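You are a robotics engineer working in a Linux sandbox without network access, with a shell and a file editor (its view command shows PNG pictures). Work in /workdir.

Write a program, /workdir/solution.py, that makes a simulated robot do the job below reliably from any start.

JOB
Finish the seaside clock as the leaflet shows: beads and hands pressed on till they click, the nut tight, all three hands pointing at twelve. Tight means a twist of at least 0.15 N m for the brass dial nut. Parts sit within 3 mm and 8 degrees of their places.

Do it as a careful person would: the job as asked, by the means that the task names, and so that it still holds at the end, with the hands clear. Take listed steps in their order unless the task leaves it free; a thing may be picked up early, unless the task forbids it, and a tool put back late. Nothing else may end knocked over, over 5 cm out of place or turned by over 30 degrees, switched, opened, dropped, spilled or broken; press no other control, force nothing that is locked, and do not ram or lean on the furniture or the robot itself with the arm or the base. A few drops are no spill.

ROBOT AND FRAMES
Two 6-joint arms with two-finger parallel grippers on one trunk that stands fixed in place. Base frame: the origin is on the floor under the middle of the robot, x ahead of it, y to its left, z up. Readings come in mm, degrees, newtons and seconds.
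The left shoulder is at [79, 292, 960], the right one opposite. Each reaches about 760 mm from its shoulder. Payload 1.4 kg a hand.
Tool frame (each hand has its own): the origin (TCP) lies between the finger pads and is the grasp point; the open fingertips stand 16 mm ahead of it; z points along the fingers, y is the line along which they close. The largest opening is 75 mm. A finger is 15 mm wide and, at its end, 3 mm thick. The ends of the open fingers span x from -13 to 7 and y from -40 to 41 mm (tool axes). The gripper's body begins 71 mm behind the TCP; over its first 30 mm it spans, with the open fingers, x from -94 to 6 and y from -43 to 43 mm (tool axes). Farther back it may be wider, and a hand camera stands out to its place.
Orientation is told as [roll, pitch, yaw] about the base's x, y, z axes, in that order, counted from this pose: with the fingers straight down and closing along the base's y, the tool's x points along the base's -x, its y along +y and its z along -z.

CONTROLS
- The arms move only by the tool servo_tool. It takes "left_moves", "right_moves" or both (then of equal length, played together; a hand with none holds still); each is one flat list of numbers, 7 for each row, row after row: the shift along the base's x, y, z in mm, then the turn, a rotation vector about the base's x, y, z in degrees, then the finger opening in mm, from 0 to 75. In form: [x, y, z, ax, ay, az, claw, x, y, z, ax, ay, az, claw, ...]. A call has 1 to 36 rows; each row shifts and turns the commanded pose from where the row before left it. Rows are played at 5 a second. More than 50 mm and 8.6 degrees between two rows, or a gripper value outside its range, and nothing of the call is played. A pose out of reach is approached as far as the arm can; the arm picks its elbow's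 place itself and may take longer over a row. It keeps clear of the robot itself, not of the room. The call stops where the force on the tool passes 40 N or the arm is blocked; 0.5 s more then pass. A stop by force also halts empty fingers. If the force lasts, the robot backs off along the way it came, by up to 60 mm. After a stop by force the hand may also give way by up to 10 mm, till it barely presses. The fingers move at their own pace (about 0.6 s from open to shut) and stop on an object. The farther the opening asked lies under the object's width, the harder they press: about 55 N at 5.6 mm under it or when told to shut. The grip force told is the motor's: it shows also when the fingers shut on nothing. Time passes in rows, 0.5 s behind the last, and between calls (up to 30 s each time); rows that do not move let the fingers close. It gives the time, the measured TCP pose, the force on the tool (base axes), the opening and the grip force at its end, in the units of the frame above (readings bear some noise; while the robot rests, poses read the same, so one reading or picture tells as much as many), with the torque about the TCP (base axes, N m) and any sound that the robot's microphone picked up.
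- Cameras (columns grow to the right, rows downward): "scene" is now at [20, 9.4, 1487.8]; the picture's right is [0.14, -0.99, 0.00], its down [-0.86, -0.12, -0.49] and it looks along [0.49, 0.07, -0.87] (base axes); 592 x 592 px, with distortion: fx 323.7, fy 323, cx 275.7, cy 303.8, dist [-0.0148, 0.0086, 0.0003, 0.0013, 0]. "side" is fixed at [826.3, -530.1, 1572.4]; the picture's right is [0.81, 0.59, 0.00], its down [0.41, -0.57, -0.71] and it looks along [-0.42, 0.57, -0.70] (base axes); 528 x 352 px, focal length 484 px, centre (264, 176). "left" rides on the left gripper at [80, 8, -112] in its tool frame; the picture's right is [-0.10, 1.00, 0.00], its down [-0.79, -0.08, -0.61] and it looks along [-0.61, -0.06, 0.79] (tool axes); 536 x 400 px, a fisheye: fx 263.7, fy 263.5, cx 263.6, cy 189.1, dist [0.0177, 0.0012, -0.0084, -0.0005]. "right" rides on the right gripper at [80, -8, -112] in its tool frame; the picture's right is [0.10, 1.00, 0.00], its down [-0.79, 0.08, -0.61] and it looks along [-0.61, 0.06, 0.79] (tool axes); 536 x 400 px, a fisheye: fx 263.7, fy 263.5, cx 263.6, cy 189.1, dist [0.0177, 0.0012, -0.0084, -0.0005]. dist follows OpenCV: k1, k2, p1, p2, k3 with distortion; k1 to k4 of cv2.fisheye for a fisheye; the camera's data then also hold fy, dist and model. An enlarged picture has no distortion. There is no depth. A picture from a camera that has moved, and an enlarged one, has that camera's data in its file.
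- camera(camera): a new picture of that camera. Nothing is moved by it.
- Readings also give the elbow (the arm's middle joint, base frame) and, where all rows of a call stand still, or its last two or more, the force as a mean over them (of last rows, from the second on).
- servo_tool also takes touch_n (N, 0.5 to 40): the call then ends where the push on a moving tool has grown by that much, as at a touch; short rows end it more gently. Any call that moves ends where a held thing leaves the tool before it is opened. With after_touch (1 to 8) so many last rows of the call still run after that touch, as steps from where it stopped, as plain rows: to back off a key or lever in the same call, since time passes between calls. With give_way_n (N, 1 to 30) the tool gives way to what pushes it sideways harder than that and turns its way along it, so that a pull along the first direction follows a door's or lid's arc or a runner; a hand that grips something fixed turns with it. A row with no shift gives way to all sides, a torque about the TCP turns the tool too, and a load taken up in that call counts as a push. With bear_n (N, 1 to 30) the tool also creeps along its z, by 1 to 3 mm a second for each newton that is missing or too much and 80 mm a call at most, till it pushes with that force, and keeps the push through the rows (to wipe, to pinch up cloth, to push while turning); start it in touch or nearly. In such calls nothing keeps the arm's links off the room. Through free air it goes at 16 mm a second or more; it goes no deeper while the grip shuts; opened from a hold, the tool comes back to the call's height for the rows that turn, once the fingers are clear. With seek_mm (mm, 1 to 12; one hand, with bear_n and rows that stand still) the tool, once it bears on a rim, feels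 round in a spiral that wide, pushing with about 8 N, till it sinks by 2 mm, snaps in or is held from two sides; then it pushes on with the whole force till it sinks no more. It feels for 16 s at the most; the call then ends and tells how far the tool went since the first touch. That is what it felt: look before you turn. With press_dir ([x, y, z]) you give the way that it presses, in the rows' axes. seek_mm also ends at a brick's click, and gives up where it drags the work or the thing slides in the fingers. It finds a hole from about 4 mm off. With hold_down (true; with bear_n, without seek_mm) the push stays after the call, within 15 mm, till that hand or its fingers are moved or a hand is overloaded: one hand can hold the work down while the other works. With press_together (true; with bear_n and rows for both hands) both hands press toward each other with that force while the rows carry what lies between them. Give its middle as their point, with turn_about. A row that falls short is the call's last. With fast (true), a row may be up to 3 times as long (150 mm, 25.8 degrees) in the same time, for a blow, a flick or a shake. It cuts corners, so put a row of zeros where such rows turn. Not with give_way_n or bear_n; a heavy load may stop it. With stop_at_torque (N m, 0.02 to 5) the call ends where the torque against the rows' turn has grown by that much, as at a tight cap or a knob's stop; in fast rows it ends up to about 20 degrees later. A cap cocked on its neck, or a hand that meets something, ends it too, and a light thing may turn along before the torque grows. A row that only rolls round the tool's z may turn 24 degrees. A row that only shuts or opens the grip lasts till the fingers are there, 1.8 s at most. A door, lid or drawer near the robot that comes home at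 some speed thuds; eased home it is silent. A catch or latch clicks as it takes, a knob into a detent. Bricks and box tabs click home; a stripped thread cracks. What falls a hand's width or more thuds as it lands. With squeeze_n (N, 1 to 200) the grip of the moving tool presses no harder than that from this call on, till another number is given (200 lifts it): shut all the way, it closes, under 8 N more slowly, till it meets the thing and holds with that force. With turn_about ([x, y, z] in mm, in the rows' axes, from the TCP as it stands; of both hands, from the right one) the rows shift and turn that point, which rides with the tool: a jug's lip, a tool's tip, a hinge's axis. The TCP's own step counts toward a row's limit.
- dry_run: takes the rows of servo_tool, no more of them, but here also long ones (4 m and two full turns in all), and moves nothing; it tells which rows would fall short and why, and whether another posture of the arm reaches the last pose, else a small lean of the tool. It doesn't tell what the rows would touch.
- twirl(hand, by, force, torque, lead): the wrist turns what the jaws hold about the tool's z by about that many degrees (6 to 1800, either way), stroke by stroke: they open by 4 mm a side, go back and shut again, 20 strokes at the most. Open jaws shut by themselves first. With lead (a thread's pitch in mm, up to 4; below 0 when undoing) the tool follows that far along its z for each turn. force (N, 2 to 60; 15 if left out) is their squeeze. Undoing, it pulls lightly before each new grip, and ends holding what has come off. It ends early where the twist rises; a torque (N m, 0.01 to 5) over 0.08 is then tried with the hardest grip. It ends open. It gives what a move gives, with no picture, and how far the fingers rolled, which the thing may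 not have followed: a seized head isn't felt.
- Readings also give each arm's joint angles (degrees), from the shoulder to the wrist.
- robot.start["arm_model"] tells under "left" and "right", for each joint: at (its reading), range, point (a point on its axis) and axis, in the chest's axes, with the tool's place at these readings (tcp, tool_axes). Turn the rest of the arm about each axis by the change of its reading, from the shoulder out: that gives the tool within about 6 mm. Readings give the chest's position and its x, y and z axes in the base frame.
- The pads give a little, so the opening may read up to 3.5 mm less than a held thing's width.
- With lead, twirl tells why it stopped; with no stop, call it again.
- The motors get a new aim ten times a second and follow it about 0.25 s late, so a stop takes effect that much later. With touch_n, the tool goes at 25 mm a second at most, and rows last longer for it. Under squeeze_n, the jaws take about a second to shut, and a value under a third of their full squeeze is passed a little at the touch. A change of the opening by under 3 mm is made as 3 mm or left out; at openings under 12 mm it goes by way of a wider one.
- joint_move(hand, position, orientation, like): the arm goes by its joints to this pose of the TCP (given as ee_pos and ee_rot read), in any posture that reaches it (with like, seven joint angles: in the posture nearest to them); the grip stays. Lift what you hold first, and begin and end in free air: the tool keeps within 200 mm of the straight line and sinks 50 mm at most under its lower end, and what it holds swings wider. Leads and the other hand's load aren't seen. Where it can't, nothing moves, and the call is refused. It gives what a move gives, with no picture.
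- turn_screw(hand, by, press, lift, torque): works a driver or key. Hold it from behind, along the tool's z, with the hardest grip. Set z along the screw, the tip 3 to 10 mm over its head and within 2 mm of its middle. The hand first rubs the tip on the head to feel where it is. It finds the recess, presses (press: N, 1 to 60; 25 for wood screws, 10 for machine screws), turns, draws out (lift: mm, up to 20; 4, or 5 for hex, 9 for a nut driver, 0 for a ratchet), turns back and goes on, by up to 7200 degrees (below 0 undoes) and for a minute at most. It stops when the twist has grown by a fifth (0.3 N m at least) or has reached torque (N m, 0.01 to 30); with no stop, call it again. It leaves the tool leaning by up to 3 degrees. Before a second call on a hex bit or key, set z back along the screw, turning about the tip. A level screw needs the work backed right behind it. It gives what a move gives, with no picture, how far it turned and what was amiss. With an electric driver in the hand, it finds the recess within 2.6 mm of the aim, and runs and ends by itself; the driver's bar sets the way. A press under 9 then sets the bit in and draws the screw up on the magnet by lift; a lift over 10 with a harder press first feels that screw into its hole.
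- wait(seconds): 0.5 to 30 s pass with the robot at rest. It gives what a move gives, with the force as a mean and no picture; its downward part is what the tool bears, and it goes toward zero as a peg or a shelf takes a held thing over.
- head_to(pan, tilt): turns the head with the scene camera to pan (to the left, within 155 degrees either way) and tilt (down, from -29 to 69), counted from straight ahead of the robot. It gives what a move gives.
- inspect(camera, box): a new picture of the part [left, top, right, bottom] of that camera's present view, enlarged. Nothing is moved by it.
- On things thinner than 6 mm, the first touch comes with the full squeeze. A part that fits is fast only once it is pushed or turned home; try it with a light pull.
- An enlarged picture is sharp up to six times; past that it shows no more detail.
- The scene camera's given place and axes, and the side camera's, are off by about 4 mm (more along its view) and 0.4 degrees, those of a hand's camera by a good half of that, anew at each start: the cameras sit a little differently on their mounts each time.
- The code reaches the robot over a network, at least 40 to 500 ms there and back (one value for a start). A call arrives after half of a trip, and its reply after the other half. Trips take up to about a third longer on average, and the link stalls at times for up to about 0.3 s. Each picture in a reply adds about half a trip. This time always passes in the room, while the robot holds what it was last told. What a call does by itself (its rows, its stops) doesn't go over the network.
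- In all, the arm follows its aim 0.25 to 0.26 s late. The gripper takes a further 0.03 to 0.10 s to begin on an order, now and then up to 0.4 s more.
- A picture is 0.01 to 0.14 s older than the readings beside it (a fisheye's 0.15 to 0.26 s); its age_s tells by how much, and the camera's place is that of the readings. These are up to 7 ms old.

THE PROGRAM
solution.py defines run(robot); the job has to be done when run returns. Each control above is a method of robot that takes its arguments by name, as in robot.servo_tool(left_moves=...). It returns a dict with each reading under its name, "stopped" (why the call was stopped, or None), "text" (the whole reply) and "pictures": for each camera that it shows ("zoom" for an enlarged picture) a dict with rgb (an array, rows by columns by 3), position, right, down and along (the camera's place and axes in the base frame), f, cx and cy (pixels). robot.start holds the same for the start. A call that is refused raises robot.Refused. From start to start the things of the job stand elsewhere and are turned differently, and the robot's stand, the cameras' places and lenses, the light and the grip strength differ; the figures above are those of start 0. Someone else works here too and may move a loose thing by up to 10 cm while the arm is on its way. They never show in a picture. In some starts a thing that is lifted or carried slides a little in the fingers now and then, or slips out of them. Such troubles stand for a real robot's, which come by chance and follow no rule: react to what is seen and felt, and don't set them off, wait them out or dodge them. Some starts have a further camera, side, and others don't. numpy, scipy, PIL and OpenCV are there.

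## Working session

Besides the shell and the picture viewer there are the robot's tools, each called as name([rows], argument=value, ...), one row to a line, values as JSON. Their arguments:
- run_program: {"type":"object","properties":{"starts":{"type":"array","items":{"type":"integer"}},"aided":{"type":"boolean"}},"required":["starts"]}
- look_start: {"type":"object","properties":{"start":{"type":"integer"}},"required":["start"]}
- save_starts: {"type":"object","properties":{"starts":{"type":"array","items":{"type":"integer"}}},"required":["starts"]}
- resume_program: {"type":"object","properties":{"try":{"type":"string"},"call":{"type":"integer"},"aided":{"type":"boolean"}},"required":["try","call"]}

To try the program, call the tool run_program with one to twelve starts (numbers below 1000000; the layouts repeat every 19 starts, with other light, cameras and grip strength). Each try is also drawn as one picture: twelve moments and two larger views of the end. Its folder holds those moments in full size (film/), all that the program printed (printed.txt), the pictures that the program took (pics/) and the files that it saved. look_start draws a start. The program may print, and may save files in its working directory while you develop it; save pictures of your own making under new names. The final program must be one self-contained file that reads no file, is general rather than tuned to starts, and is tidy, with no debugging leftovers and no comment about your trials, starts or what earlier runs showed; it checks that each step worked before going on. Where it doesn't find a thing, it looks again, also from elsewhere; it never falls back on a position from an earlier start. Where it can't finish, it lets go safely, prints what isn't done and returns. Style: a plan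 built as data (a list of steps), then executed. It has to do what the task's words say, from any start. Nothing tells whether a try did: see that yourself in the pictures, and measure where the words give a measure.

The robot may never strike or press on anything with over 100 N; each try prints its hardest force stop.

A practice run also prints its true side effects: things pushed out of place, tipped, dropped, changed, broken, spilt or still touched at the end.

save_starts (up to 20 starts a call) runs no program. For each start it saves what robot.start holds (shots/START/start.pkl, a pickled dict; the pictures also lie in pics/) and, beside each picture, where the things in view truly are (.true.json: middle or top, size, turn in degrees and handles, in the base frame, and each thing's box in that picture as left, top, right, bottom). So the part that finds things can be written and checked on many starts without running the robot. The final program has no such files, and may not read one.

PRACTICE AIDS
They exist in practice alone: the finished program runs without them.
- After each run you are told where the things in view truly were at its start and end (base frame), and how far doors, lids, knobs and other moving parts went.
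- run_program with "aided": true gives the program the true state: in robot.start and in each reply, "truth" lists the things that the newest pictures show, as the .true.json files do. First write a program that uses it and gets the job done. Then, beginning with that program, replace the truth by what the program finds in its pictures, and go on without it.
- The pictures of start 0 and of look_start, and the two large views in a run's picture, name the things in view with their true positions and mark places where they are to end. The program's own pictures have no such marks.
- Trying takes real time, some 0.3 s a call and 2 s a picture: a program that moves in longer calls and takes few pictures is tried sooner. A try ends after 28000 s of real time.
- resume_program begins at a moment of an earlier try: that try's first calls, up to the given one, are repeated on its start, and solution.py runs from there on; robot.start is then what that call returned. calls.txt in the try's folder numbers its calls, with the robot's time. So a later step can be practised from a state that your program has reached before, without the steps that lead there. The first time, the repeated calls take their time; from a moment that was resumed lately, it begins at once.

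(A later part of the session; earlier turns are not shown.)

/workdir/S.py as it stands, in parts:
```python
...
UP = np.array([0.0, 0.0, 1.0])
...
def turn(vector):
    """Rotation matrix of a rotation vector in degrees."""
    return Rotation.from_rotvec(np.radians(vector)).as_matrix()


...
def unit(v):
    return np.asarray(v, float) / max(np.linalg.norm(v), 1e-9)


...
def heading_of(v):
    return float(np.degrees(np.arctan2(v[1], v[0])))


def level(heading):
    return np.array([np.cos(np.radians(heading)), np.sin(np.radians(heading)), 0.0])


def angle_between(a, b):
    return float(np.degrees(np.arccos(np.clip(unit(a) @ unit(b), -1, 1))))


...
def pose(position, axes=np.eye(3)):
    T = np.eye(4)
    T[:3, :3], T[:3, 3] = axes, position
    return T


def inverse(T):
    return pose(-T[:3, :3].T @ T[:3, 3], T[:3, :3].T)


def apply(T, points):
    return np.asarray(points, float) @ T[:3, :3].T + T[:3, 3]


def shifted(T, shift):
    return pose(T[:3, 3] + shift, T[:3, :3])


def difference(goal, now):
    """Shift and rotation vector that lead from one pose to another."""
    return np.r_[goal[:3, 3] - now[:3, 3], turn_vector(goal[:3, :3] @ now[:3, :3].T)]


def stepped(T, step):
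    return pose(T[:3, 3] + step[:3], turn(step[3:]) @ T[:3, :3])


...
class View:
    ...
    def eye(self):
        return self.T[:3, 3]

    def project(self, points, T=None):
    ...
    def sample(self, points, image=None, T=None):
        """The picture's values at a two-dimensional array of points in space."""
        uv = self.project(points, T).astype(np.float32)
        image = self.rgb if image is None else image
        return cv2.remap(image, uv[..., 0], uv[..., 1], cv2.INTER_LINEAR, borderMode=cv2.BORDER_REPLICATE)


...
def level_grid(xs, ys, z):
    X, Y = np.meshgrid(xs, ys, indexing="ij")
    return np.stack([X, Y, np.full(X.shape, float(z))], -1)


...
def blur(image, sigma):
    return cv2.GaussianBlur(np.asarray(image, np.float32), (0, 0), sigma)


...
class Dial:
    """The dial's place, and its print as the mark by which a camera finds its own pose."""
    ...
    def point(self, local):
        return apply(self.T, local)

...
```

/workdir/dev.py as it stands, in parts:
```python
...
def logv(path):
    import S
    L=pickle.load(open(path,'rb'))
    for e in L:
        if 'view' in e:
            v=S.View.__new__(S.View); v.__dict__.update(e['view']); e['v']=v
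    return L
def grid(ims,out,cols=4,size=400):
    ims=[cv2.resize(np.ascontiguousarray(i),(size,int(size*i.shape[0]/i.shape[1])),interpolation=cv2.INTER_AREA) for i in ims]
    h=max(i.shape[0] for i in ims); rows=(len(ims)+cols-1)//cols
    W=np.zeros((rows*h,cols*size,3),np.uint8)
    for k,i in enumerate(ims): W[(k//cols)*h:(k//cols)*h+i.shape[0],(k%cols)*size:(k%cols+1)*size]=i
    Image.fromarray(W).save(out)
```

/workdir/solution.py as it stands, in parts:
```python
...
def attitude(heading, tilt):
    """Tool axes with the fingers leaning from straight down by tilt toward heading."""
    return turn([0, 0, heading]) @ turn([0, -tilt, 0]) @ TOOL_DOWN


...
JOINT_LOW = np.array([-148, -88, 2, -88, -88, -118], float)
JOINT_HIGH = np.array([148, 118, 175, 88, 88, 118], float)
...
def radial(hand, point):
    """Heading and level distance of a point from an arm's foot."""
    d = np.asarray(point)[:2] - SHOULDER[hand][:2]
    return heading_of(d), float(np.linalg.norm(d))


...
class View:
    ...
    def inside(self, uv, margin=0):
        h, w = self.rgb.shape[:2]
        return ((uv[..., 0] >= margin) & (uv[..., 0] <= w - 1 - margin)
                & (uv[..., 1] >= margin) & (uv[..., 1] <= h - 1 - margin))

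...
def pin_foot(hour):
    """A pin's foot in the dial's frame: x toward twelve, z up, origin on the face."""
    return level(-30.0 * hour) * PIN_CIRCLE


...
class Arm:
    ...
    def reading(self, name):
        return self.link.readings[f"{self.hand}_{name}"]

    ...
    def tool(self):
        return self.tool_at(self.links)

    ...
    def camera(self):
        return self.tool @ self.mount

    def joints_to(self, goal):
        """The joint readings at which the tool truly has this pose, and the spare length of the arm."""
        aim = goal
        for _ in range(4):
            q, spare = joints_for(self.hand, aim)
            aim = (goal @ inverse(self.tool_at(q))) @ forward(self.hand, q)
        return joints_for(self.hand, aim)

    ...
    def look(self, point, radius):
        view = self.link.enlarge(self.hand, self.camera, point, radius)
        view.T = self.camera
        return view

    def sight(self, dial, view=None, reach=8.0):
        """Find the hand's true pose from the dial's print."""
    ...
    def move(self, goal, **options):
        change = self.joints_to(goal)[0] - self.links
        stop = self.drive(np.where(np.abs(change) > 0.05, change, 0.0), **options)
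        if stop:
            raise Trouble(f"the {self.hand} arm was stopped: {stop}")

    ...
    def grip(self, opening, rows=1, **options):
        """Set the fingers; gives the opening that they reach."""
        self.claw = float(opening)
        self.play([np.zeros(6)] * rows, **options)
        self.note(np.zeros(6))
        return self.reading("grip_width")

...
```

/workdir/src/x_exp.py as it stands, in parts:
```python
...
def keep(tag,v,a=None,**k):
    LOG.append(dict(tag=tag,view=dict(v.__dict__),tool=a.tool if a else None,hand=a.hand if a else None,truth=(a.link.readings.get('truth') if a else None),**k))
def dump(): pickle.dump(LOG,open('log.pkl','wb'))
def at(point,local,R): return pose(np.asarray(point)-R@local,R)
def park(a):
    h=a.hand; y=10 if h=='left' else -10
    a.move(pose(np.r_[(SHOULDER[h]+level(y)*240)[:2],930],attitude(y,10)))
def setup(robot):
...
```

View /workdir/pics/g.png

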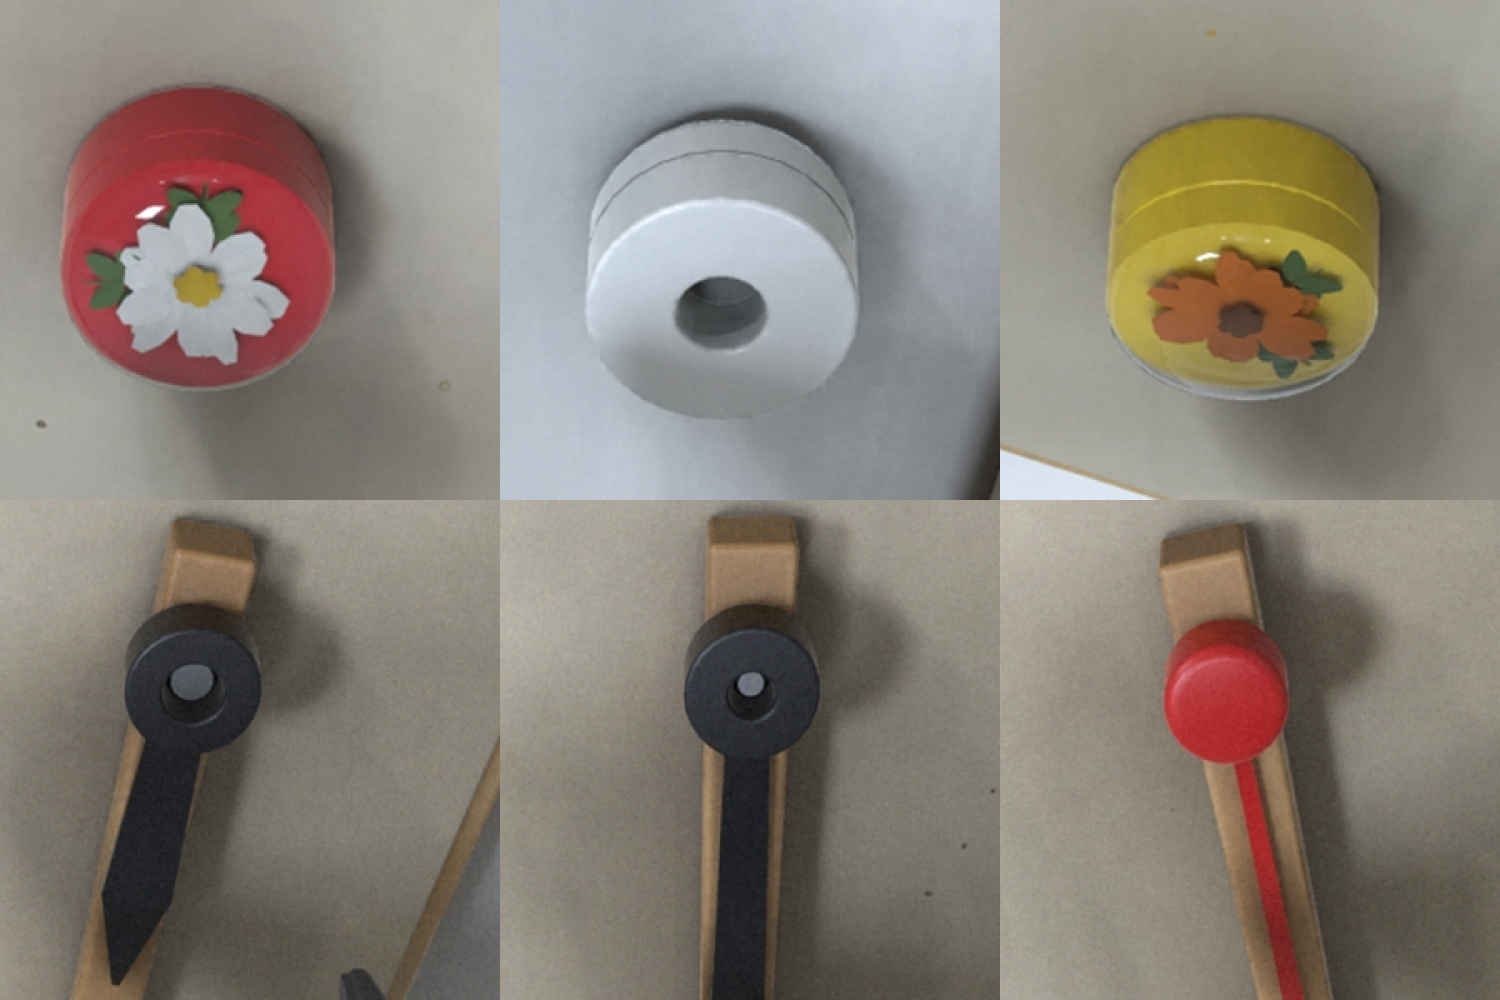

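```bash
cd /workdir && cat > src/d_parts.py <<'EOF'


# ------------------------------------------------------------------ parts

class Shape:
    """A round part in its own frame: origin in the middle of its underside, z up its axis, x along its blade."""

    def __init__(self, radius, height, bore, through=True, blade=(), blade_z=1.0):
        self.radius, self.height, self.bore, self.through = radius, height, bore, through
        self.blade, self.blade_z = np.array(blade, float).reshape(-1, 2), blade_z

    @property
    def middle(self):
        return UP * self.height / 2

    def edges(self, T, eye, count=48):
        """Points on the edges that an eye sees, and the edges' directions there."""
        e = apply(inverse(T), eye)
        angles = np.arange(count) * 2 * np.pi / count
        ring = np.stack([np.cos(angles), np.sin(angles), 0 * angles], -1)
        around = np.cross(UP, ring)
        facing = ring @ e > self.radius
        points, ways = [], []
        for z, seen, holed in ((0.0, e[2] < 0, True), (self.height, e[2] > self.height, self.through)):
            points.append(ring[facing | seen] * self.radius + z * UP)
            ways.append(around[facing | seen])
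            if seen and holed:
                points.append(ring[::3] * self.bore + z * UP)
                ways.append(around[::3])
        off_axis = np.hypot(e[0], e[1])
        if off_axis > self.radius:
            spread = np.degrees(np.arccos(self.radius / off_axis))
            steps = int(count / 6 * self.height / self.radius * off_axis / np.linalg.norm(e))
            for side in (-1, 1):
                rise = (np.arange(steps) + 0.5)[:, None] / max(steps, 1) * self.height * UP
                points.append(level(heading_of(e) + side * spread) * self.radius + rise)
                ways.append(np.tile(UP, (steps, 1)))
        for side in (-1, 1):
            corners = np.c_[self.blade * [1, side], np.full(len(self.blade), self.blade_z)]
            for a, b in zip(corners, corners[1:]):
                line = np.linspace(a, b, int(np.linalg.norm(b - a) / 2.5) + 3)[1:-1]
                on_top = line + (e - line) * (self.height - self.blade_z) / max(e[2] - self.blade_z, 1.0)
                line = line[np.hypot(on_top[:, 0], on_top[:, 1]) > self.radius + 0.5]
                points.append(line)
                ways.append(np.tile(unit(b - a), (len(line), 1)))
        return apply(T, np.concatenate(points)), np.concatenate(ways) @ T[:3, :3].T


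class Edges:
    """The colour edges of an enlarged picture, scaled to a given number of pixels for each mm at a point."""

    def __init__(self, view, point, density):
        self.view = view
        self.scale = min(1.0, density * np.linalg.norm(point - view.eye) / view.f[0])
        self.density = self.scale * view.f[0] / np.linalg.norm(point - view.eye)
        size = int(round(view.rgb.shape[1] * self.scale)), int(round(view.rgb.shape[0] * self.scale))
        self.scale = np.array(size) / view.rgb.shape[1::-1]
        image = blur(cv2.resize(np.sqrt(view.rgb.astype(np.float32) + 8), size, interpolation=cv2.INTER_AREA), 0.8)
        gx, gy = cv2.Sobel(image, -1, 1, 0), cv2.Sobel(image, -1, 0, 1)
        self.tensor = np.stack([(gx * gx).sum(-1), (gx * gy).sum(-1), (gy * gy).sum(-1)], -1)
        self.grain = 2.5 * np.median(self.tensor[..., 0] + self.tensor[..., 2]) + 0.25

    def pixels(self, points):
        return (self.view.project(points) + 0.5) * self.scale - 0.5

    def normals(self, points, ways):
        uv = self.pixels(points)
        along = self.pixels(points + 0.1 * ways) - uv
        return uv, along[:, ::-1] * [1, -1] / (np.linalg.norm(along, axis=1, keepdims=True) + 1e-9)

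    def strength(self, tensor, nx, ny):
        """How well the edges agree with a direction across them: 1 at best, 0 by chance."""
        across = tensor[..., 0] * nx * nx + 2 * tensor[..., 1] * nx * ny + tensor[..., 2] * ny * ny
        whole = tensor[..., 0] + tensor[..., 2]
        return ((across / (whole + 1e-6)) ** 4 - 0.27) / 0.73 * whole / (whole + self.grain)

    def read(self, uv):
        uv = uv.astype(np.float32)
        return cv2.remap(self.tensor, uv[..., 0], uv[..., 1], cv2.INTER_LINEAR, borderMode=cv2.BORDER_CONSTANT)

    def score(self, shape, T):
        uv, n = self.normals(*shape.edges(T, self.view.eye))
        return float(self.strength(self.read(uv[None])[0], *n.T).mean())

    def search(self, shape, T, reach, count=1):
        """The best places for a part within reach of T, moved across the line of sight: (score, pose) each."""
        if not hasattr(self, "maps"):
            angles = np.arange(12) * np.pi / 12
            self.maps = [blur(self.strength(self.tensor, np.cos(a), np.sin(a)), 0.7) for a in angles]
        uv, n = self.normals(*shape.edges(T, self.view.eye))
        bins = np.rint(np.arctan2(n[:, 1], n[:, 0]) * 12 / np.pi).astype(int) % 12
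        span = int(reach * self.density) + 1
        h, w = self.tensor.shape[:2]
        total = np.zeros((2 * span + 1,) * 2, np.float32)
        for (u, v), k in zip(np.rint(uv).astype(int) - span, bins):
            block = self.maps[k][max(v, 0):max(v + 2 * span + 1, 0), max(u, 0):max(u + 2 * span + 1, 0)]
            total[max(-v, 0):max(-v, 0) + block.shape[0], max(-u, 0):max(-u, 0) + block.shape[1]] += block
        found, depth = [], (T[:3, 3] - self.view.eye) @ self.view.T[:3, 2]
        for _ in range(count):
            v, u = np.unravel_index(np.argmax(total), total.shape)
            shift = self.view.T[:3, :2] @ ((np.array([u, v]) - span) / self.scale / self.view.f * depth)
            found.append((float(total[v, u]) / len(uv), shifted(T, shift)))
            cv2.circle(total, (int(u), int(v)), int(shape.radius * self.density), -1.0, -1)
        return found

    def refine(self, shape, T, doubt, widths=(1.0, 0.7, 0.5, 0.35, 0.25, 0.2)):
        """Fit a part's edges. doubt maps six free numbers of spread one to its shift and turn."""
        start, x = T, np.zeros(doubt.shape[1])
        centre = pose(shape.middle)

        def placed(x):
            return stepped(start @ centre, doubt @ x) @ inverse(centre)

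        for width in widths:
            T = placed(x)
            points, ways = shape.edges(T, self.view.eye, 96)
            uv, n = self.normals(points, ways)
            sigma = max(width * self.density, 1.0)
            t = np.linspace(-2.5, 2.5, 31) * sigma
            tensor = self.read(uv[:, None] + n[:, None] * t[:, None])
            fit = np.maximum(self.strength(tensor, n[:, :1], n[:, 1:]), 0)
            weight = fit ** 2 * np.sqrt(tensor[..., 0] + tensor[..., 2]) * np.exp(-0.5 * (t / sigma) ** 2)
            offset = (weight * t).sum(1) / (weight.sum(1) + 1e-9)
            trust = (fit * weight).sum(1) / (weight.sum(1) + 1e-9) / (1 + (offset / sigma) ** 2)
            local = apply(inverse(T), points)
            J = np.stack([((self.pixels(apply(placed(x + 0.01 * e), local)) - uv) * n).sum(1) / 0.01
                          for e in np.eye(len(x))], -1)
            weighted = J.T * trust / (0.4 * self.density) ** 2
            x = x + np.linalg.solve(weighted @ J + np.eye(len(x)), weighted @ (1.2 * offset) - x)
        return placed(x)
EOF
cat >> dev.py <<'EOF'

def overlay(v,shape,T,col=(0,255,0),crop=None,scale=1):
    im=cv2.resize(v.rgb,None,fx=scale,fy=scale,interpolation=cv2.INTER_CUBIC) if scale!=1 else v.rgb.copy()
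    im=np.ascontiguousarray(im)
    P,_=shape.edges(T,v.eye,72); uv=(v.project(P)+.5)*scale-.5
    for u in uv: cv2.circle(im,tuple(np.rint(u*8).astype(int).tolist()),8,col,-1,cv2.LINE_AA,3)
    if crop:
        c=np.rint((uv.max(0)+uv.min(0))/2).astype(int); r=int(crop*np.ptp(uv,axis=0).max()/2)
        im=cv2.copyMakeBorder(im,r,r,r,r,cv2.BORDER_CONSTANT); c=np.clip(c,0,[im.shape[1]-2*r,im.shape[0]-2*r]); im=im[c[1]:c[1]+2*r,c[0]:c[0]+2*r]
    return im
EOF
cat src/[a-e]_*.py > S.py; cat > t1.py <<'EOF'
from dev import *; from S import *; import time
np.set_printoptions(suppress=True,precision=2,linewidth=200)
L=logv('runs/005_start0/log.pkl')
bead=Shape(9,10,3,False); nut=Shape(12,8,4); collar=Shape(17.5,6,4.7)
ims=[]
for k in range(5,14):
    e=L[k]; v=e['v']; sh={'nut':nut,'collar':collar}.get(e['tag'],bead)
    tr=[t for t in e['truth'] if e['tag'] in t['name']]
    t=min(tr,key=lambda t:np.linalg.norm(v.project(np.array(t['centre']))-268))
    T=pose([*t['centre'][:2],t['foot_top_z'][0]])
    if t['tilt']>90: T=pose([*t['centre'][:2],t['foot_top_z'][0]+11],turn([180,0,0]))
    t0=time.time()
    s,T1=Edges(v,T[:3,3],3).search(sh,T,15)[0]
    E=Edges(v,T[:3,3],10); T2=E.refine(sh,T1,np.diag([5,5,5,.3,.3,.01]))
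    T3=E.refine(sh,T1,np.diag([5,5,5,8,8,.01]))
    print(e['tag'],round(s,2),round(E.score(sh,T2),2),T2[:3,3]-T[:3,3],difference(T3,T),round(time.time()-t0,2),E.grain)
    ims.append(overlay(v,sh,T2,crop=1.2,scale=2))
grid(ims,'pics/g.png',5,320)
EOF
python t1.py
```

```text
red 0.72 0.82 [ 3.08 -1.52 -9.8 ] [  3.63  -1.23 -10.27   1.13  -2.1   -0.  ] 0.07 0.48133987
pink 0.75 0.8 [ 1.36  0.21 -6.56] [ 1.85  0.75 -7.17  1.58 -1.49 -0.  ] 0.07 0.52609086
pink 0.73 0.75 [ 1.77  1.97 -7.82] [ 2.81  2.5  -8.57  0.93 -2.62 -0.  ] 0.08 0.45568207
white 0.73 0.78 [ 3.03 -0.22 -8.23] [ 3.36 -0.11 -8.72  0.3  -1.46  0.  ] 0.08 0.50944173
white 0.76 0.8 [ 2.91  0.04 -8.06] [ 3.86  0.68 -8.92  1.36 -2.49 -0.  ] 0.07 0.47795308
yellow 0.79 0.89 [  2.73  -2.85 -10.  ] [  3.4   -2.72 -10.6    0.17  -2.07   0.  ] 0.07 0.4660631
yellow 0.68 0.6 [ 4.23  3.4  -7.87] [ 5.26  4.07 -8.36  1.84 -3.43 -0.  ] 0.07 0.46428835
nut 0.66 0.27 [-1.98  0.8  -3.68] [-2.36  0.94 -3.24  0.43  1.13 -0.  ] 0.07 1.3106033
collar 0.69 0.89 [-0.15  3.28 -7.2 ] [-0.26  3.3  -7.09  0.82  0.59 -0.  ] 0.07 1.1151774
```

View /workdir/pics/g.png

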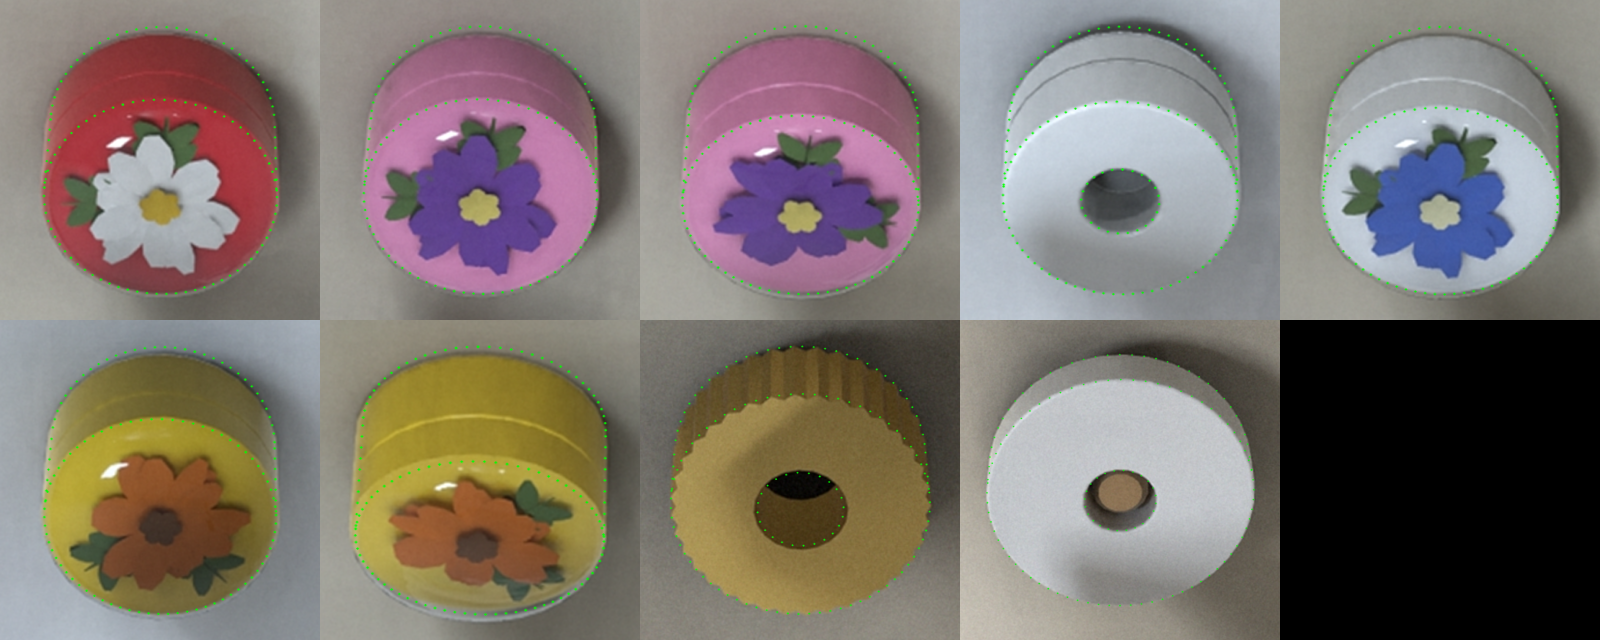

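```bash
cd /workdir && cat src/[a-e]_*.py src/x_exp.py > solution.py && cat >> solution.py <<'EOF'
def run(robot):
  try:
    link,arms,dial=setup(robot); D=dial.T[:3,3]
    truth={}
    def upd():
        for t in link.readings.get('truth') or []: truth[(t['name'],tuple(t['centre']))]=t
    link.readings=robot.camera(camera='scene'); upd()
    for a in arms.values():
        for w in (75,40,10):
            a.grip(w,rows=5); ww=a.reading('grip_width')
            for s in (-1,1):
                v=a.look(apply(a.tool,[5,s*(w/2+1),14]),10); keep('tip',v,a,w=ww,s=s,mount=a.mount)
        a.grip(45)
    def views(a,P,tag,rad,sets,dz=25):
        y,r=radial(a.hand,P)
        for dh,t in sets:
            g=at(P+[0,0,dz],np.array([2,0,16.]),attitude(y+dh,t))
            q,sp=a.joints_to(g)
            if sp<5 or np.any(q<JOINT_LOW+3) or np.any(q>JOINT_HIGH-3): print('skip',tag,dh,t); continue
            a.move(shifted(a.tool,[0,0,max(0,850-a.tool[2,3])])); a.move(shifted(g,[0,0,850-g[2,3]])); a.move(g,rest=2)
            ok=False
            T0=a.tool
            if link.lenses[a.hand].inside(link.lenses[a.hand].project(D,a.camera),20): ok=a.sight(dial)
            print(tag,dh,t,ok,difference(a.tool,T0).round(1))
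            for tg,Q,rd in (tag if isinstance(tag,list) else [(tag,P,rad)]):
                keep(tg,a.look(Q,rd),a,ok=ok,P=Q,D=dial.T)
    sets=[(0,35),(0,0),(45,15),(-45,15),(0,-20)]
    T=list(truth.values())
    beads=sorted([t for t in T if 'bead' in t['name'] and t['tilt']==0 and t['centre'][0]<470],key=lambda t:np.linalg.norm(t['centre']-D))
    a=arms['right']
    for t in beads[:2]: views(a,np.array(t['centre']),t['name'].split()[0],18,sets)
    a.move(shifted(a.tool,[0,0,60])); park(a)
    a=arms['left']
    for t in T:
        if 'nut' in t['name'] or 'collar' in t['name']: views(a,np.array(t['centre']),t['name'].split()[-1],26,sets)
    for tag,y in (('hour',294),('minute',229),('second',164)):
        views(a,dial.point([-10,y,-7]),tag,45,sets[:4])
    for dh,t in ((0,35),(0,10),(50,25),(-50,25)):
        views(a,dial.point([0,0,20]),[('arbor',dial.point([0,0,16]),24)]+[('pin%d'%h,dial.point(pin_foot(h)+3*UP),8) for h in (6,8,10,4)],0,[(dh,t)],dz=40)
    a.move(shifted(a.tool,[0,0,60])); park(a)
  finally: dump()
EOF
```

```text
(no output)
```

run_program(starts=[0,4], aided=true)

```text
start 0: the program crashed; ended at 120 s after 84 calls; force stops 0; side effects: none; picture: runs/007_start0/film.png
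truly, at the start (base frame, mm): white dial collar middle [273.0, 404.0, 761.0], turned -82.0 degrees; red flower bead middle [407.0, -160.0, 757.0], turned -82.0 degrees; pink flower bead middle [355.0, -27.0, 757.0], turned -65.0 degrees; white flower bead middle [456.0, -44.0, 757.0], turned -82.0 degrees; yellow flower bead middle [302.0, -253.0, 746.0], turned 39.0 degrees; white flower bead middle [392.0, -53.0, 757.0], turned -82.0 degrees; pink flower bead middle [505.0, -87.0, 757.0], turned -175.0 degrees; yellow flower bead middle [522.0, -8.0, 757.0], turned 152.0 degrees; pink flower bead middle [385.0, -119.0, 757.0], turned 171.0 degrees; white flower bead middle [319.0, -129.0, 757.0], turned -80.0 degrees; yellow flower bead middle [286.0, -76.0, 757.0], turned 147.0 degrees; white flower bead middle [451.0, -212.0, 746.0], turned 70.0 degrees; pink flower bead middle [385.0, 0.0, 757.0], turned -82.0 degrees; brass dial nut middle [257.0, 253.0, 755.0], turned 163.0 degrees; hour hand middle [382.0, 444.0, 762.0], turned -82.0 degrees; minute hand middle [402.0, 381.0, 762.0], turned -82.0 degrees
truly, at the end (base frame, mm): white dial collar middle [273.0, 404.0, 761.0], turned -82.0 degrees; red flower bead middle [407.0, -160.0, 757.0], turned -82.0 degrees; pink flower bead middle [355.0, -27.0, 757.0], turned -65.0 degrees; white flower bead middle [456.0, -44.0, 757.0], turned -82.0 degrees; yellow flower bead middle [302.0, -253.0, 746.0], turned 39.0 degrees; white flower bead middle [392.0, -53.0, 757.0], turned -82.0 degrees; pink flower bead middle [505.0, -87.0, 757.0], turned -175.0 degrees; yellow flower bead middle [522.0, -8.0, 757.0], turned 152.0 degrees; pink flower bead middle [385.0, -119.0, 757.0], turned 171.0 degrees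; white flower bead middle [319.0, -129.0, 757.0], turned -80.0 degrees; yellow flower bead middle [286.0, -76.0, 757.0], turned 147.0 degrees; white flower bead middle [451.0, -212.0, 746.0], turned 70.0 degrees; pink flower bead middle [385.0, 0.0, 757.0], turned -82.0 degrees; brass dial nut middle [257.0, 253.0, 755.0], turned 163.0 degrees; hour hand middle [382.0, 444.0, 762.0], turned -82.0 degrees; minute hand middle [402.0, 381.0, 762.0], turned -82.0 degrees
left True [ 0.2  9.1 -5.   3.2  1.6  0.1]
left True [-0.1  1.2 -4.4  0.2 -0.1  0.2]
left True [ 0.3 -0.9  1.5 -0.1  0.1  0.1]
right True [-3.2  0.6 -4.4 -0.9 -2.5  0.8]
right True [ 0.3 -2.2  0.8  0.3 -1.  -0.2]
right True [-0.2  1.6  1.   0.1  0.1 -0.3]
pink 0 35 True [ 1.9 -1.4 -1.   0.1 -0.1  0.4]
pink 0 0 True [ 0.5  1.2  1.7  0.3 -0.1 -0.5]
pink 45 15 True [ 1.8 -1.1 -0.2 -0.2  0.   0.1]
pink -45 15 True [-0.2 -0.1  0.1  0.1  0.1  0. ]
skip pink 0 -20
pink 0 35 True [ 0.3 -0.2 -0.3 -0.  -0.2  0.2]
pink 0 0 True [ 0.2  0.3 -0.1  0.2 -0.  -0.4]
pink 45 15 True [ 0.2 -0.4  0.2 -0.1  0.2  0.2]
pink -45 15 True [-0.7  0.7  0.2  0.  -0.2  0.1]
skip pink 0 -20
Traceback (most recent call last):
  File "solution.py", line 737, in run
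    if 'nut' in t['name'] or 'collar' in t['name']: views(a,np.array(t['centre']),t['name'].split()[-1],26,sets)
                                                    ~~~~~^^^^^^^^^^^^^^^^^^^^^^^^^^^^^^^^^^^^^^^^^^^^^^^^^^^^^^^
  File "solution.py", line 722, in views
    a.move(shifted(a.tool,[0,0,max(0,850-a.tool[2,3])])); a.move(shifted(g,[0,0,850-g[2,3]])); a.move(g,rest=2)
                                                                                               ~~~~~~^^^^^^^^^^
  File "solution.py", line 644, in move
    raise Trouble(f"the {self.hand} arm was stopped: {stop}")
<run_path>.Trouble: the left arm was stopped: left hand out of reach, approached as far as the arm can: row 2 (row 2: the arm would meet the robot's body; short by 27.0 mm and 0.0 degrees)

start 4: the program ran to its end; ended at 331 s after 236 calls; force stops 0; side effects: none; picture: runs/007_start4/film.png
truly, at the start (base frame, mm): white dial collar middle [430.0, 323.0, 761.0], turned -102.0 degrees; red flower bead middle [327.0, -263.0, 757.0], turned -14.0 degrees; pink flower bead middle [296.0, -82.0, 757.0], turned -106.0 degrees; white flower bead middle [463.0, -179.0, 757.0], turned 74.0 degrees; yellow flower bead middle [251.0, -244.0, 757.0], turned -78.0 degrees; white flower bead middle [386.0, -147.0, 757.0], turned -102.0 degrees; pink flower bead middle [496.0, -226.0, 757.0], turned -56.0 degrees; yellow flower bead middle [523.0, -134.0, 757.0], turned 89.0 degrees; pink flower bead middle [382.0, -197.0, 757.0], turned 113.0 degrees; white flower bead middle [322.0, -202.0, 757.0], turned -167.0 degrees; yellow flower bead middle [326.0, -155.0, 757.0], turned 19.0 degrees; white flower bead middle [409.0, -309.0, 746.0], turned -31.0 degrees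; pink flower bead middle [433.0, -77.0, 757.0], turned 170.0 degrees; brass dial nut middle [390.0, 274.0, 755.0], turned -84.0 degrees; hour hand middle [546.0, 323.0, 762.0], turned -102.0 degrees; minute hand middle [543.0, 258.0, 762.0], turned -102.0 degrees
truly, at the end (base frame, mm): white dial collar middle [430.0, 323.0, 761.0], turned -102.0 degrees; red flower bead middle [327.0, -263.0, 757.0], turned -14.0 degrees; pink flower bead middle [296.0, -82.0, 757.0], turned -106.0 degrees; white flower bead middle [463.0, -179.0, 757.0], turned 74.0 degrees; yellow flower bead middle [251.0, -244.0, 757.0], turned -78.0 degrees; white flower bead middle [386.0, -147.0, 757.0], turned -102.0 degrees; pink flower bead middle [496.0, -226.0, 757.0], turned -56.0 degrees; yellow flower bead middle [523.0, -134.0, 757.0], turned 89.0 degrees; pink flower bead middle [382.0, -197.0, 757.0], turned 113.0 degrees; white flower bead middle [322.0, -202.0, 757.0], turned -167.0 degrees; yellow flower bead middle [326.0, -155.0, 757.0], turned 19.0 degrees; white flower bead middle [409.0, -309.0, 746.0], turned -31.0 degrees; pink flower bead middle [433.0, -77.0, 757.0], turned 170.0 degrees; brass dial nut middle [390.0, 274.0, 755.0], turned -84.0 degrees; hour hand middle [546.0, 323.0, 762.0], turned -102.0 degrees; minute hand middle [543.0, 258.0, 762.0], turned -102.0 degrees
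 [0. 0. 0. 0. 0. 0.]
collar 45 15 False [0. 0. 0. 0. 0. 0.]
collar -45 15 False [0. 0. 0. 0. 0. 0.]
collar 0 -20 False [0. 0. 0. 0. 0. 0.]
nut 0 35 True [ 2.   0.6 -1.3 -0.5 -0.1 -0.4]
nut 0 0 True [ 1.6 -0.1  2.3 -0.2 -0.3  0.4]
nut 45 15 False [0. 0. 0. 0. 0. 0.]
nut -45 15 True [ 2.2  3.3 -1.3 -0.  -0.2 -0.3]
nut 0 -20 True [ 0.9 -1.2  0.1 -0.  -0.4  0.5]
hand 0 35 False [0. 0. 0. 0. 0. 0.]
skip hand 0 0
hand 45 15 False [0. 0. 0. 0. 0. 0.]
hand -45 15 True [ 0.7 -1.2  0.5  0.1  0.4 -0.2]
skip hand 0 -20
hour 0 35 False [0. 0. 0. 0. 0. 0.]
hour 0 0 False [0. 0. 0. 0. 0. 0.]
hour 45 15 False [0. 0. 0. 0. 0. 0.]
hour -45 15 True [ 0.2 -0.9  0.2 -0.1  0.  -0.1]
minute 0 35 False [0. 0. 0. 0. 0. 0.]
minute 0 0 False [0. 0. 0. 0. 0. 0.]
minute 45 15 False [0. 0. 0. 0. 0. 0.]
minute -45 15 True [-0.4  1.   0.4  0.2 -0.   0. ]
second 0 35 True [ 0.5 -1.  -0.3  0.1  0.2 -0.2]
second 0 0 True [ 0.3  1.7  0.1 -0.1 -0.1  0.4]
second 45 15 True [ 0.1 -0.1  0.2  0.   0.1  0.1]
second -45 15 True [-0.7  0.  -0.4  0.  -0.1 -0.2]
[('arbor', array([483.82009006,  44.64994767, 785.        ]), 24), ('pin6', array([408.58353601,  61.03472518, 772.        ]), 8), ('pin8', array([460.3914466 , 117.99910353, 772.        ]), 8), ('pin10', array([535.62800065, 101.61432601, 772.        ]), 8), ('pin4', array([432.01217947, -12.31443068, 772.        ]), 8)] 0 35 True [-0.1 -0.8 -0.8  0.5  0.2  0. ]
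[('arbor', array([483.82009006,  44.64994767, 785.        ]), 24), ('pin6', array([408.58353601,  61.03472518, 772.        ]), 8), ('pin8', array([460.3914466 , 117.99910353, 772.        ]), 8), ('pin10', array([535.62800065, 101.61432601, 772.        ]), 8), ('pin4', array([432.01217947, -12.31443068, 772.        ]), 8)] 0 10 True [ 0.   0.5 -0.7  0.  -0.   0.2]
[('arbor', array([483.82009006,  44.64994767, 785.        ]), 24), ('pin6', array([408.58353601,  61.03472518, 772.        ]), 8), ('pin8', array([460.3914466 , 117.99910353, 772.        ]), 8), ('pin10', array([535.62800065, 101.61432601, 772.        ]), 8), ('pin4', array([432.01217947, -12.31443068, 772.        ]), 8)] 50 25 True [ 0.2  0.3 -0.5 -0.3 -0.2 -0.1]
[('arbor', array([483.82009006,  44.64994767, 785.        ]), 24), ('pin6', array([408.58353601,  61.03472518, 772.        ]), 8), ('pin8', array([460.3914466 , 117.99910353, 772.        ]), 8), ('pin10', array([535.62800065, 101.61432601, 772.        ]), 8), ('pin4', array([432.01217947, -12.31443068, 772.        ]), 8)] -50 25 True [-0.6 -0.2  0.5  0.4  0.3 -0.2]
```

```bash
cd /workdir && cat > t1.py <<'EOF'
from dev import *; from S import *; import time, itertools
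np.set_printoptions(suppress=True,precision=2,linewidth=200)
def bundle(es,sh0,P0,free=('r','h')):
    # returns radius,height,pos
    r,h=sh0.radius,sh0.height; P=P0.copy(); out=[]
    Ts=[]
    for e in es:
        v=e['v']; T=pose(P0); s,T1=Edges(v,P0,3 if r>4 else 8).search(sh0,T,8 if r>4 else 2)[0]; e['E']=Edges(v,P0,10 if r>4 else 14); Ts.append(T1)
    best=[]
    for hh in h+np.arange(-2,2.01,.25):
        sh=Shape(r,hh,sh0.bore,sh0.through)
        fits=[e['E'].refine(sh,T,np.diag([8,8,8,.2,.2,.01])) for e,T in zip(es,Ts)]
        best.append((np.mean([e['E'].score(sh,T) for e,T in zip(es,fits)]),hh,fits))
    s,hh,fits=max(best,key=lambda b:b[0])
    # scale k: P = eye + k*(fit-eye)
    A=[];b=[]
    for e,T in zip(es,fits):
        d=T[:3,3]-e['v'].eye; A.append(np.c_[np.eye(3),-d]); b.append(e['v'].eye)
    A=np.vstack(A);b=np.concatenate(b); x=np.linalg.lstsq(A,b,rcond=None)[0]
    return round(s,2),'r',round(r*x[3],2),'h',round(hh*x[3],2),'P',x[:3],'res',np.abs(A@x-b).max().round(2)
for run in ('007_start0','007_start4'):
    L=logv(f'runs/{run}/log.pkl')
    for (tag,P),es in itertools.groupby([e for e in L if 'P' in e and not e['tag'].startswith(('pin6','pin8','pin1','pin4','arbor'))],key=lambda e:(e['tag'],tuple(e['P']))):
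        es=list(es); P=np.array(P); Di=inverse(es[0]['D'])
        sh={'nut':Shape(11.7,8,4.1),'collar':Shape(17,6,4.6),'hour':Shape(7.5,6,3.5),'minute':Shape(7,6,2.5),'second':Shape(6.5,6,1.5,False),'hand':None}.get(tag,Shape(8.5,9,3,False))
        if sh is None: continue
        P0=P-[0,0,sh.height/2]
        r=bundle(es,sh,P0); print(run,tag,P,len(es),*r,apply(Di,r[6]))
    for h in (6,8,10,4):
        es=[e for e in L if e['tag']=='pin%d'%h]
        if not es: continue
        r=bundle(es,Shape(2.5,5,1.7),es[0]['P']-3*UP); print(h,*r,apply(inverse(es[0]['D']),r[6])-pin_foot(h))
ims=[]
for e in L:
    if e['tag'] in('pin6','pin8','pin10','pin4'): ims.append(overlay(e['v'],Shape(2.5,5.5,1.7),pose(e['P']-3*UP),crop=1.6,scale=2))
grid(ims,'pics/g.png',8,190)
EOF
python t1.py
```

```text
007_start0 pink [385.   0. 757.] 4 0.87 r 9.02 h 8.76 P [386.44   0.85 746.57] res 0.55 [ -48.73 -145.5   -22.43]
007_start0 pink [355. -27. 757.] 4 0.86 r 9.02 h 8.75 P [356.98 -26.76 746.6 ] res 0.54 [ -81.86 -168.58  -22.4 ]
007_start4 pink [433. -77. 757.] 4 0.81 r 9.0 h 9.0 P [440.8  -68.6  746.39] res 1.12 [ -17.94 -119.81  -22.61]
007_start4 white [ 386. -147.  757.] 5 0.88 r 9.04 h 8.24 P [ 393.15 -139.45  747.  ] res 0.6 [ -49.42 -199.17  -22.  ]
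007_start4 collar [430. 323. 761.] 5 0.8 r 16.81 h 5.44 P [432.46 330.54 757.7 ] res 8.1 [-111.02  268.42  -11.3 ]
007_start4 nut [390. 274. 755.] 5 0.44 r 11.77 h 8.55 P [396.65 283.82 748.52] res 3.7 [-136.07  215.14  -20.48]
007_start4 hour [536.61 334.04 762.  ] 4 0.77 r 7.37 h 5.9 P [538.32 336.27 754.63] res 1.05 [ -8.8  296.54 -14.37]
007_start4 minute [522.78 270.53 762.  ] 4 0.78 r 6.89 h 5.9 P [524.77 272.03 754.27] res 0.6 [ -8.37 230.88 -14.73]
007_start4 second [508.95 207.02 762.  ] 4 0.82 r 6.37 h 5.88 P [510.56 209.11 755.22] res 0.8 [ -8.86 166.38 -13.78]
6 0.55 r 2.51 h 4.27 P [409.27  60.73 768.8 ] res 1.31 [ 0.74 -0.15 -0.2 ]
8 0.71 r 2.51 h 4.02 P [461.1  117.84 768.6 ] res 4.6 [ 0.73 -0.   -0.4 ]
10 0.73 r 2.53 h 4.3 P [537.42 101.91 768.47] res 0.68 [ 1.69  0.67 -0.53]
4 0.7 r 2.53 h 4.04 P [433.27 -12.51 768.28] res 1.58 [ 1.27  0.08 -0.72]
```

View /workdir/pics/g.png

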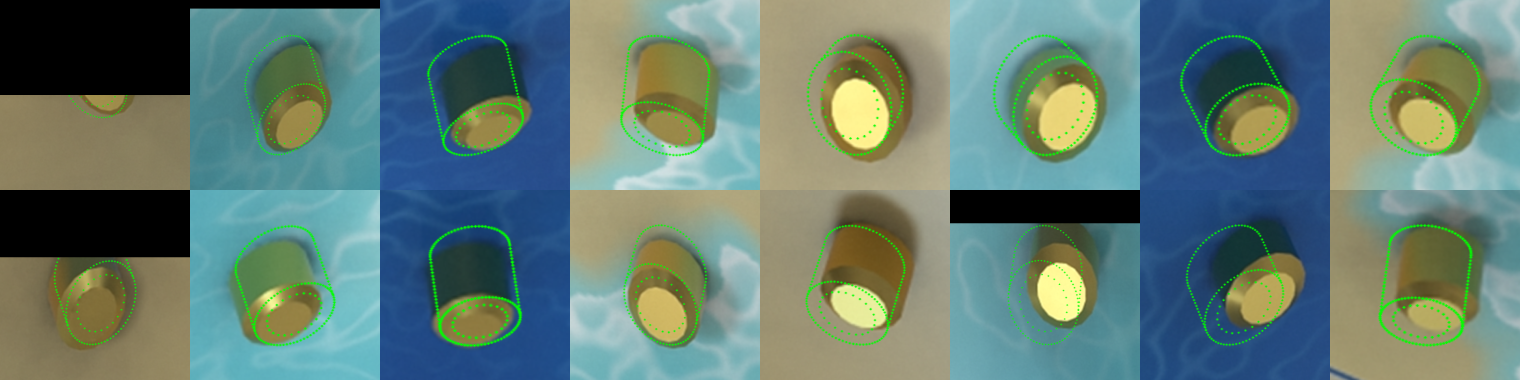

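```bash
cd /workdir && cat > t1.py <<'EOF'
from dev import *; from S import *; import time, itertools
np.set_printoptions(suppress=True,precision=2,linewidth=200)
class Disc(Shape):
    def edges(s,T,eye,count=48):
        a=np.arange(count)*2*np.pi/count; ring=np.stack([np.cos(a),np.sin(a),0*a],-1)
        return apply(T,np.r_[ring*1.7,ring*2.8-UP*1.1]),np.tile(np.cross(UP,ring),(2,1))@T[:3,:3].T
L=logv('runs/007_start4/log.pkl'); sh=Disc(1.7,0,0); ims=[]
for h in (6,8,10,4):
    es=[e for e in L if e['tag']=='pin%d'%h]; A=np.zeros((3,3));b=np.zeros(3); rays=[]
    for e in es:
        v=e['v']; T=pose(e['P']+2.5*UP); s,T1=Edges(v,T[:3,3],10).search(sh,T,2.5)[0]; T2=Edges(v,T[:3,3],14).refine(sh,T1,np.diag([1,1,1,.1,.1,.01]),(.2,.15,.1,.1))
        d=unit(T2[:3,3]-v.eye); Q=v.eye+d*(769+5.5-v.eye[2])/d[2]
        print(h,round(s,2),apply(inverse(e['D']),Q)-pin_foot(h),'dir',d@e['D'][:3,:3],'offaxis',round(angle_between(d,v.T[:3,2])))
        ims.append(overlay(v,sh,T2,crop=1.6,scale=2))
        if s>.5: M=np.eye(3)-np.outer(d,d);A+=M;b+=M@v.eye
    print('  tri',apply(inverse(e['D']),np.linalg.solve(A,b))-pin_foot(h))
grid(ims,'pics/g.png',8,190)
v=L[0]['v']; d=Dial(v,L[0]['T'][:3,3]); print(Dial.dbg[0],Dial.dbg[1].reshape(-1,2).T)
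G=level_grid(np.arange(-5,5,.05),np.arange(-5,5,.05),6.5)
ims=[v.sample(apply(d.T,G+pin_foot(h)))[::-1,::-1].copy() for h in range(12)]
for i in ims: cv2.circle(i,(100,100),34,(255,0,0),1)
grid(ims,'pics/h.png',12,128)
a=np.array(Image.open('pics/g.png'));b=np.array(Image.open('pics/h.png'))[:,:a.shape[1]]
Image.fromarray(np.vstack([a,b])).save('pics/g.png')
EOF
python t1.py
```

```text
6 0.27 [0.46 0.43 5.5 ] dir [ 0.38 -0.35 -0.86] offaxis 44
6 0.62 [0.66 0.4  5.5 ] dir [ 0.08 -0.21 -0.97] offaxis 39
6 0.39 [0.61 0.37 5.5 ] dir [ 0.22  0.38 -0.9 ] offaxis 43
6 0.6 [0.8  0.81 5.5 ] dir [-0.21 -0.66 -0.72] offaxis 31
  tri [0.68 0.3  4.97]
8 0.6 [0.65 0.61 5.5 ] dir [ 0.61  0.13 -0.78] offaxis 44
8 0.63 [0.89 0.6  5.5 ] dir [ 0.29  0.17 -0.94] offaxis 38
8 0.48 [0.76 0.04 5.5 ] dir [ 0.36  0.63 -0.69] offaxis 31
8 0.62 [1.14 1.04 5.5 ] dir [ 0.01 -0.37 -0.93] offaxis 40
  tri [1.15 0.74 4.8 ]
10 0.58 [0.86 0.7  5.5 ] dir [ 0.82  0.1  -0.57] offaxis 31
10 0.73 [1.13 0.63 5.5 ] dir [ 0.6   0.14 -0.79] offaxis 26
10 0.57 [1.06 0.38 5.5 ] dir [ 0.62  0.52 -0.58] offaxis 14
10 0.62 [1.22 0.97 5.5 ] dir [ 0.5  -0.32 -0.81] offaxis 39
  tri [1.51 0.76 5.04]
4 0.49 [0.36 0.66 5.5 ] dir [ 0.48 -0.61 -0.63] offaxis 33
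4 0.57 [0.72 0.52 5.5 ] dir [ 0.26 -0.51 -0.82] offaxis 29
4 0.52 [0.55 0.21 5.5 ] dir [ 0.46 -0.05 -0.89] offaxis 41
4 0.53 [0.81 0.89 5.5 ] dir [ 0.01 -0.82 -0.57] offaxis 14
  tri [0.83 0.19 5.  ]
[483.82  44.64 -12.28   1.  ] [[-0.06  0.12  0.32  0.29  0.11  0.04 -0.07 -0.2  -0.04 -0.09 -0.03 -0.13]
 [-0.12 -0.08 -0.07  0.02  0.09  0.12  0.2   0.06  0.11 -0.04 -0.1  -0.13]]
```

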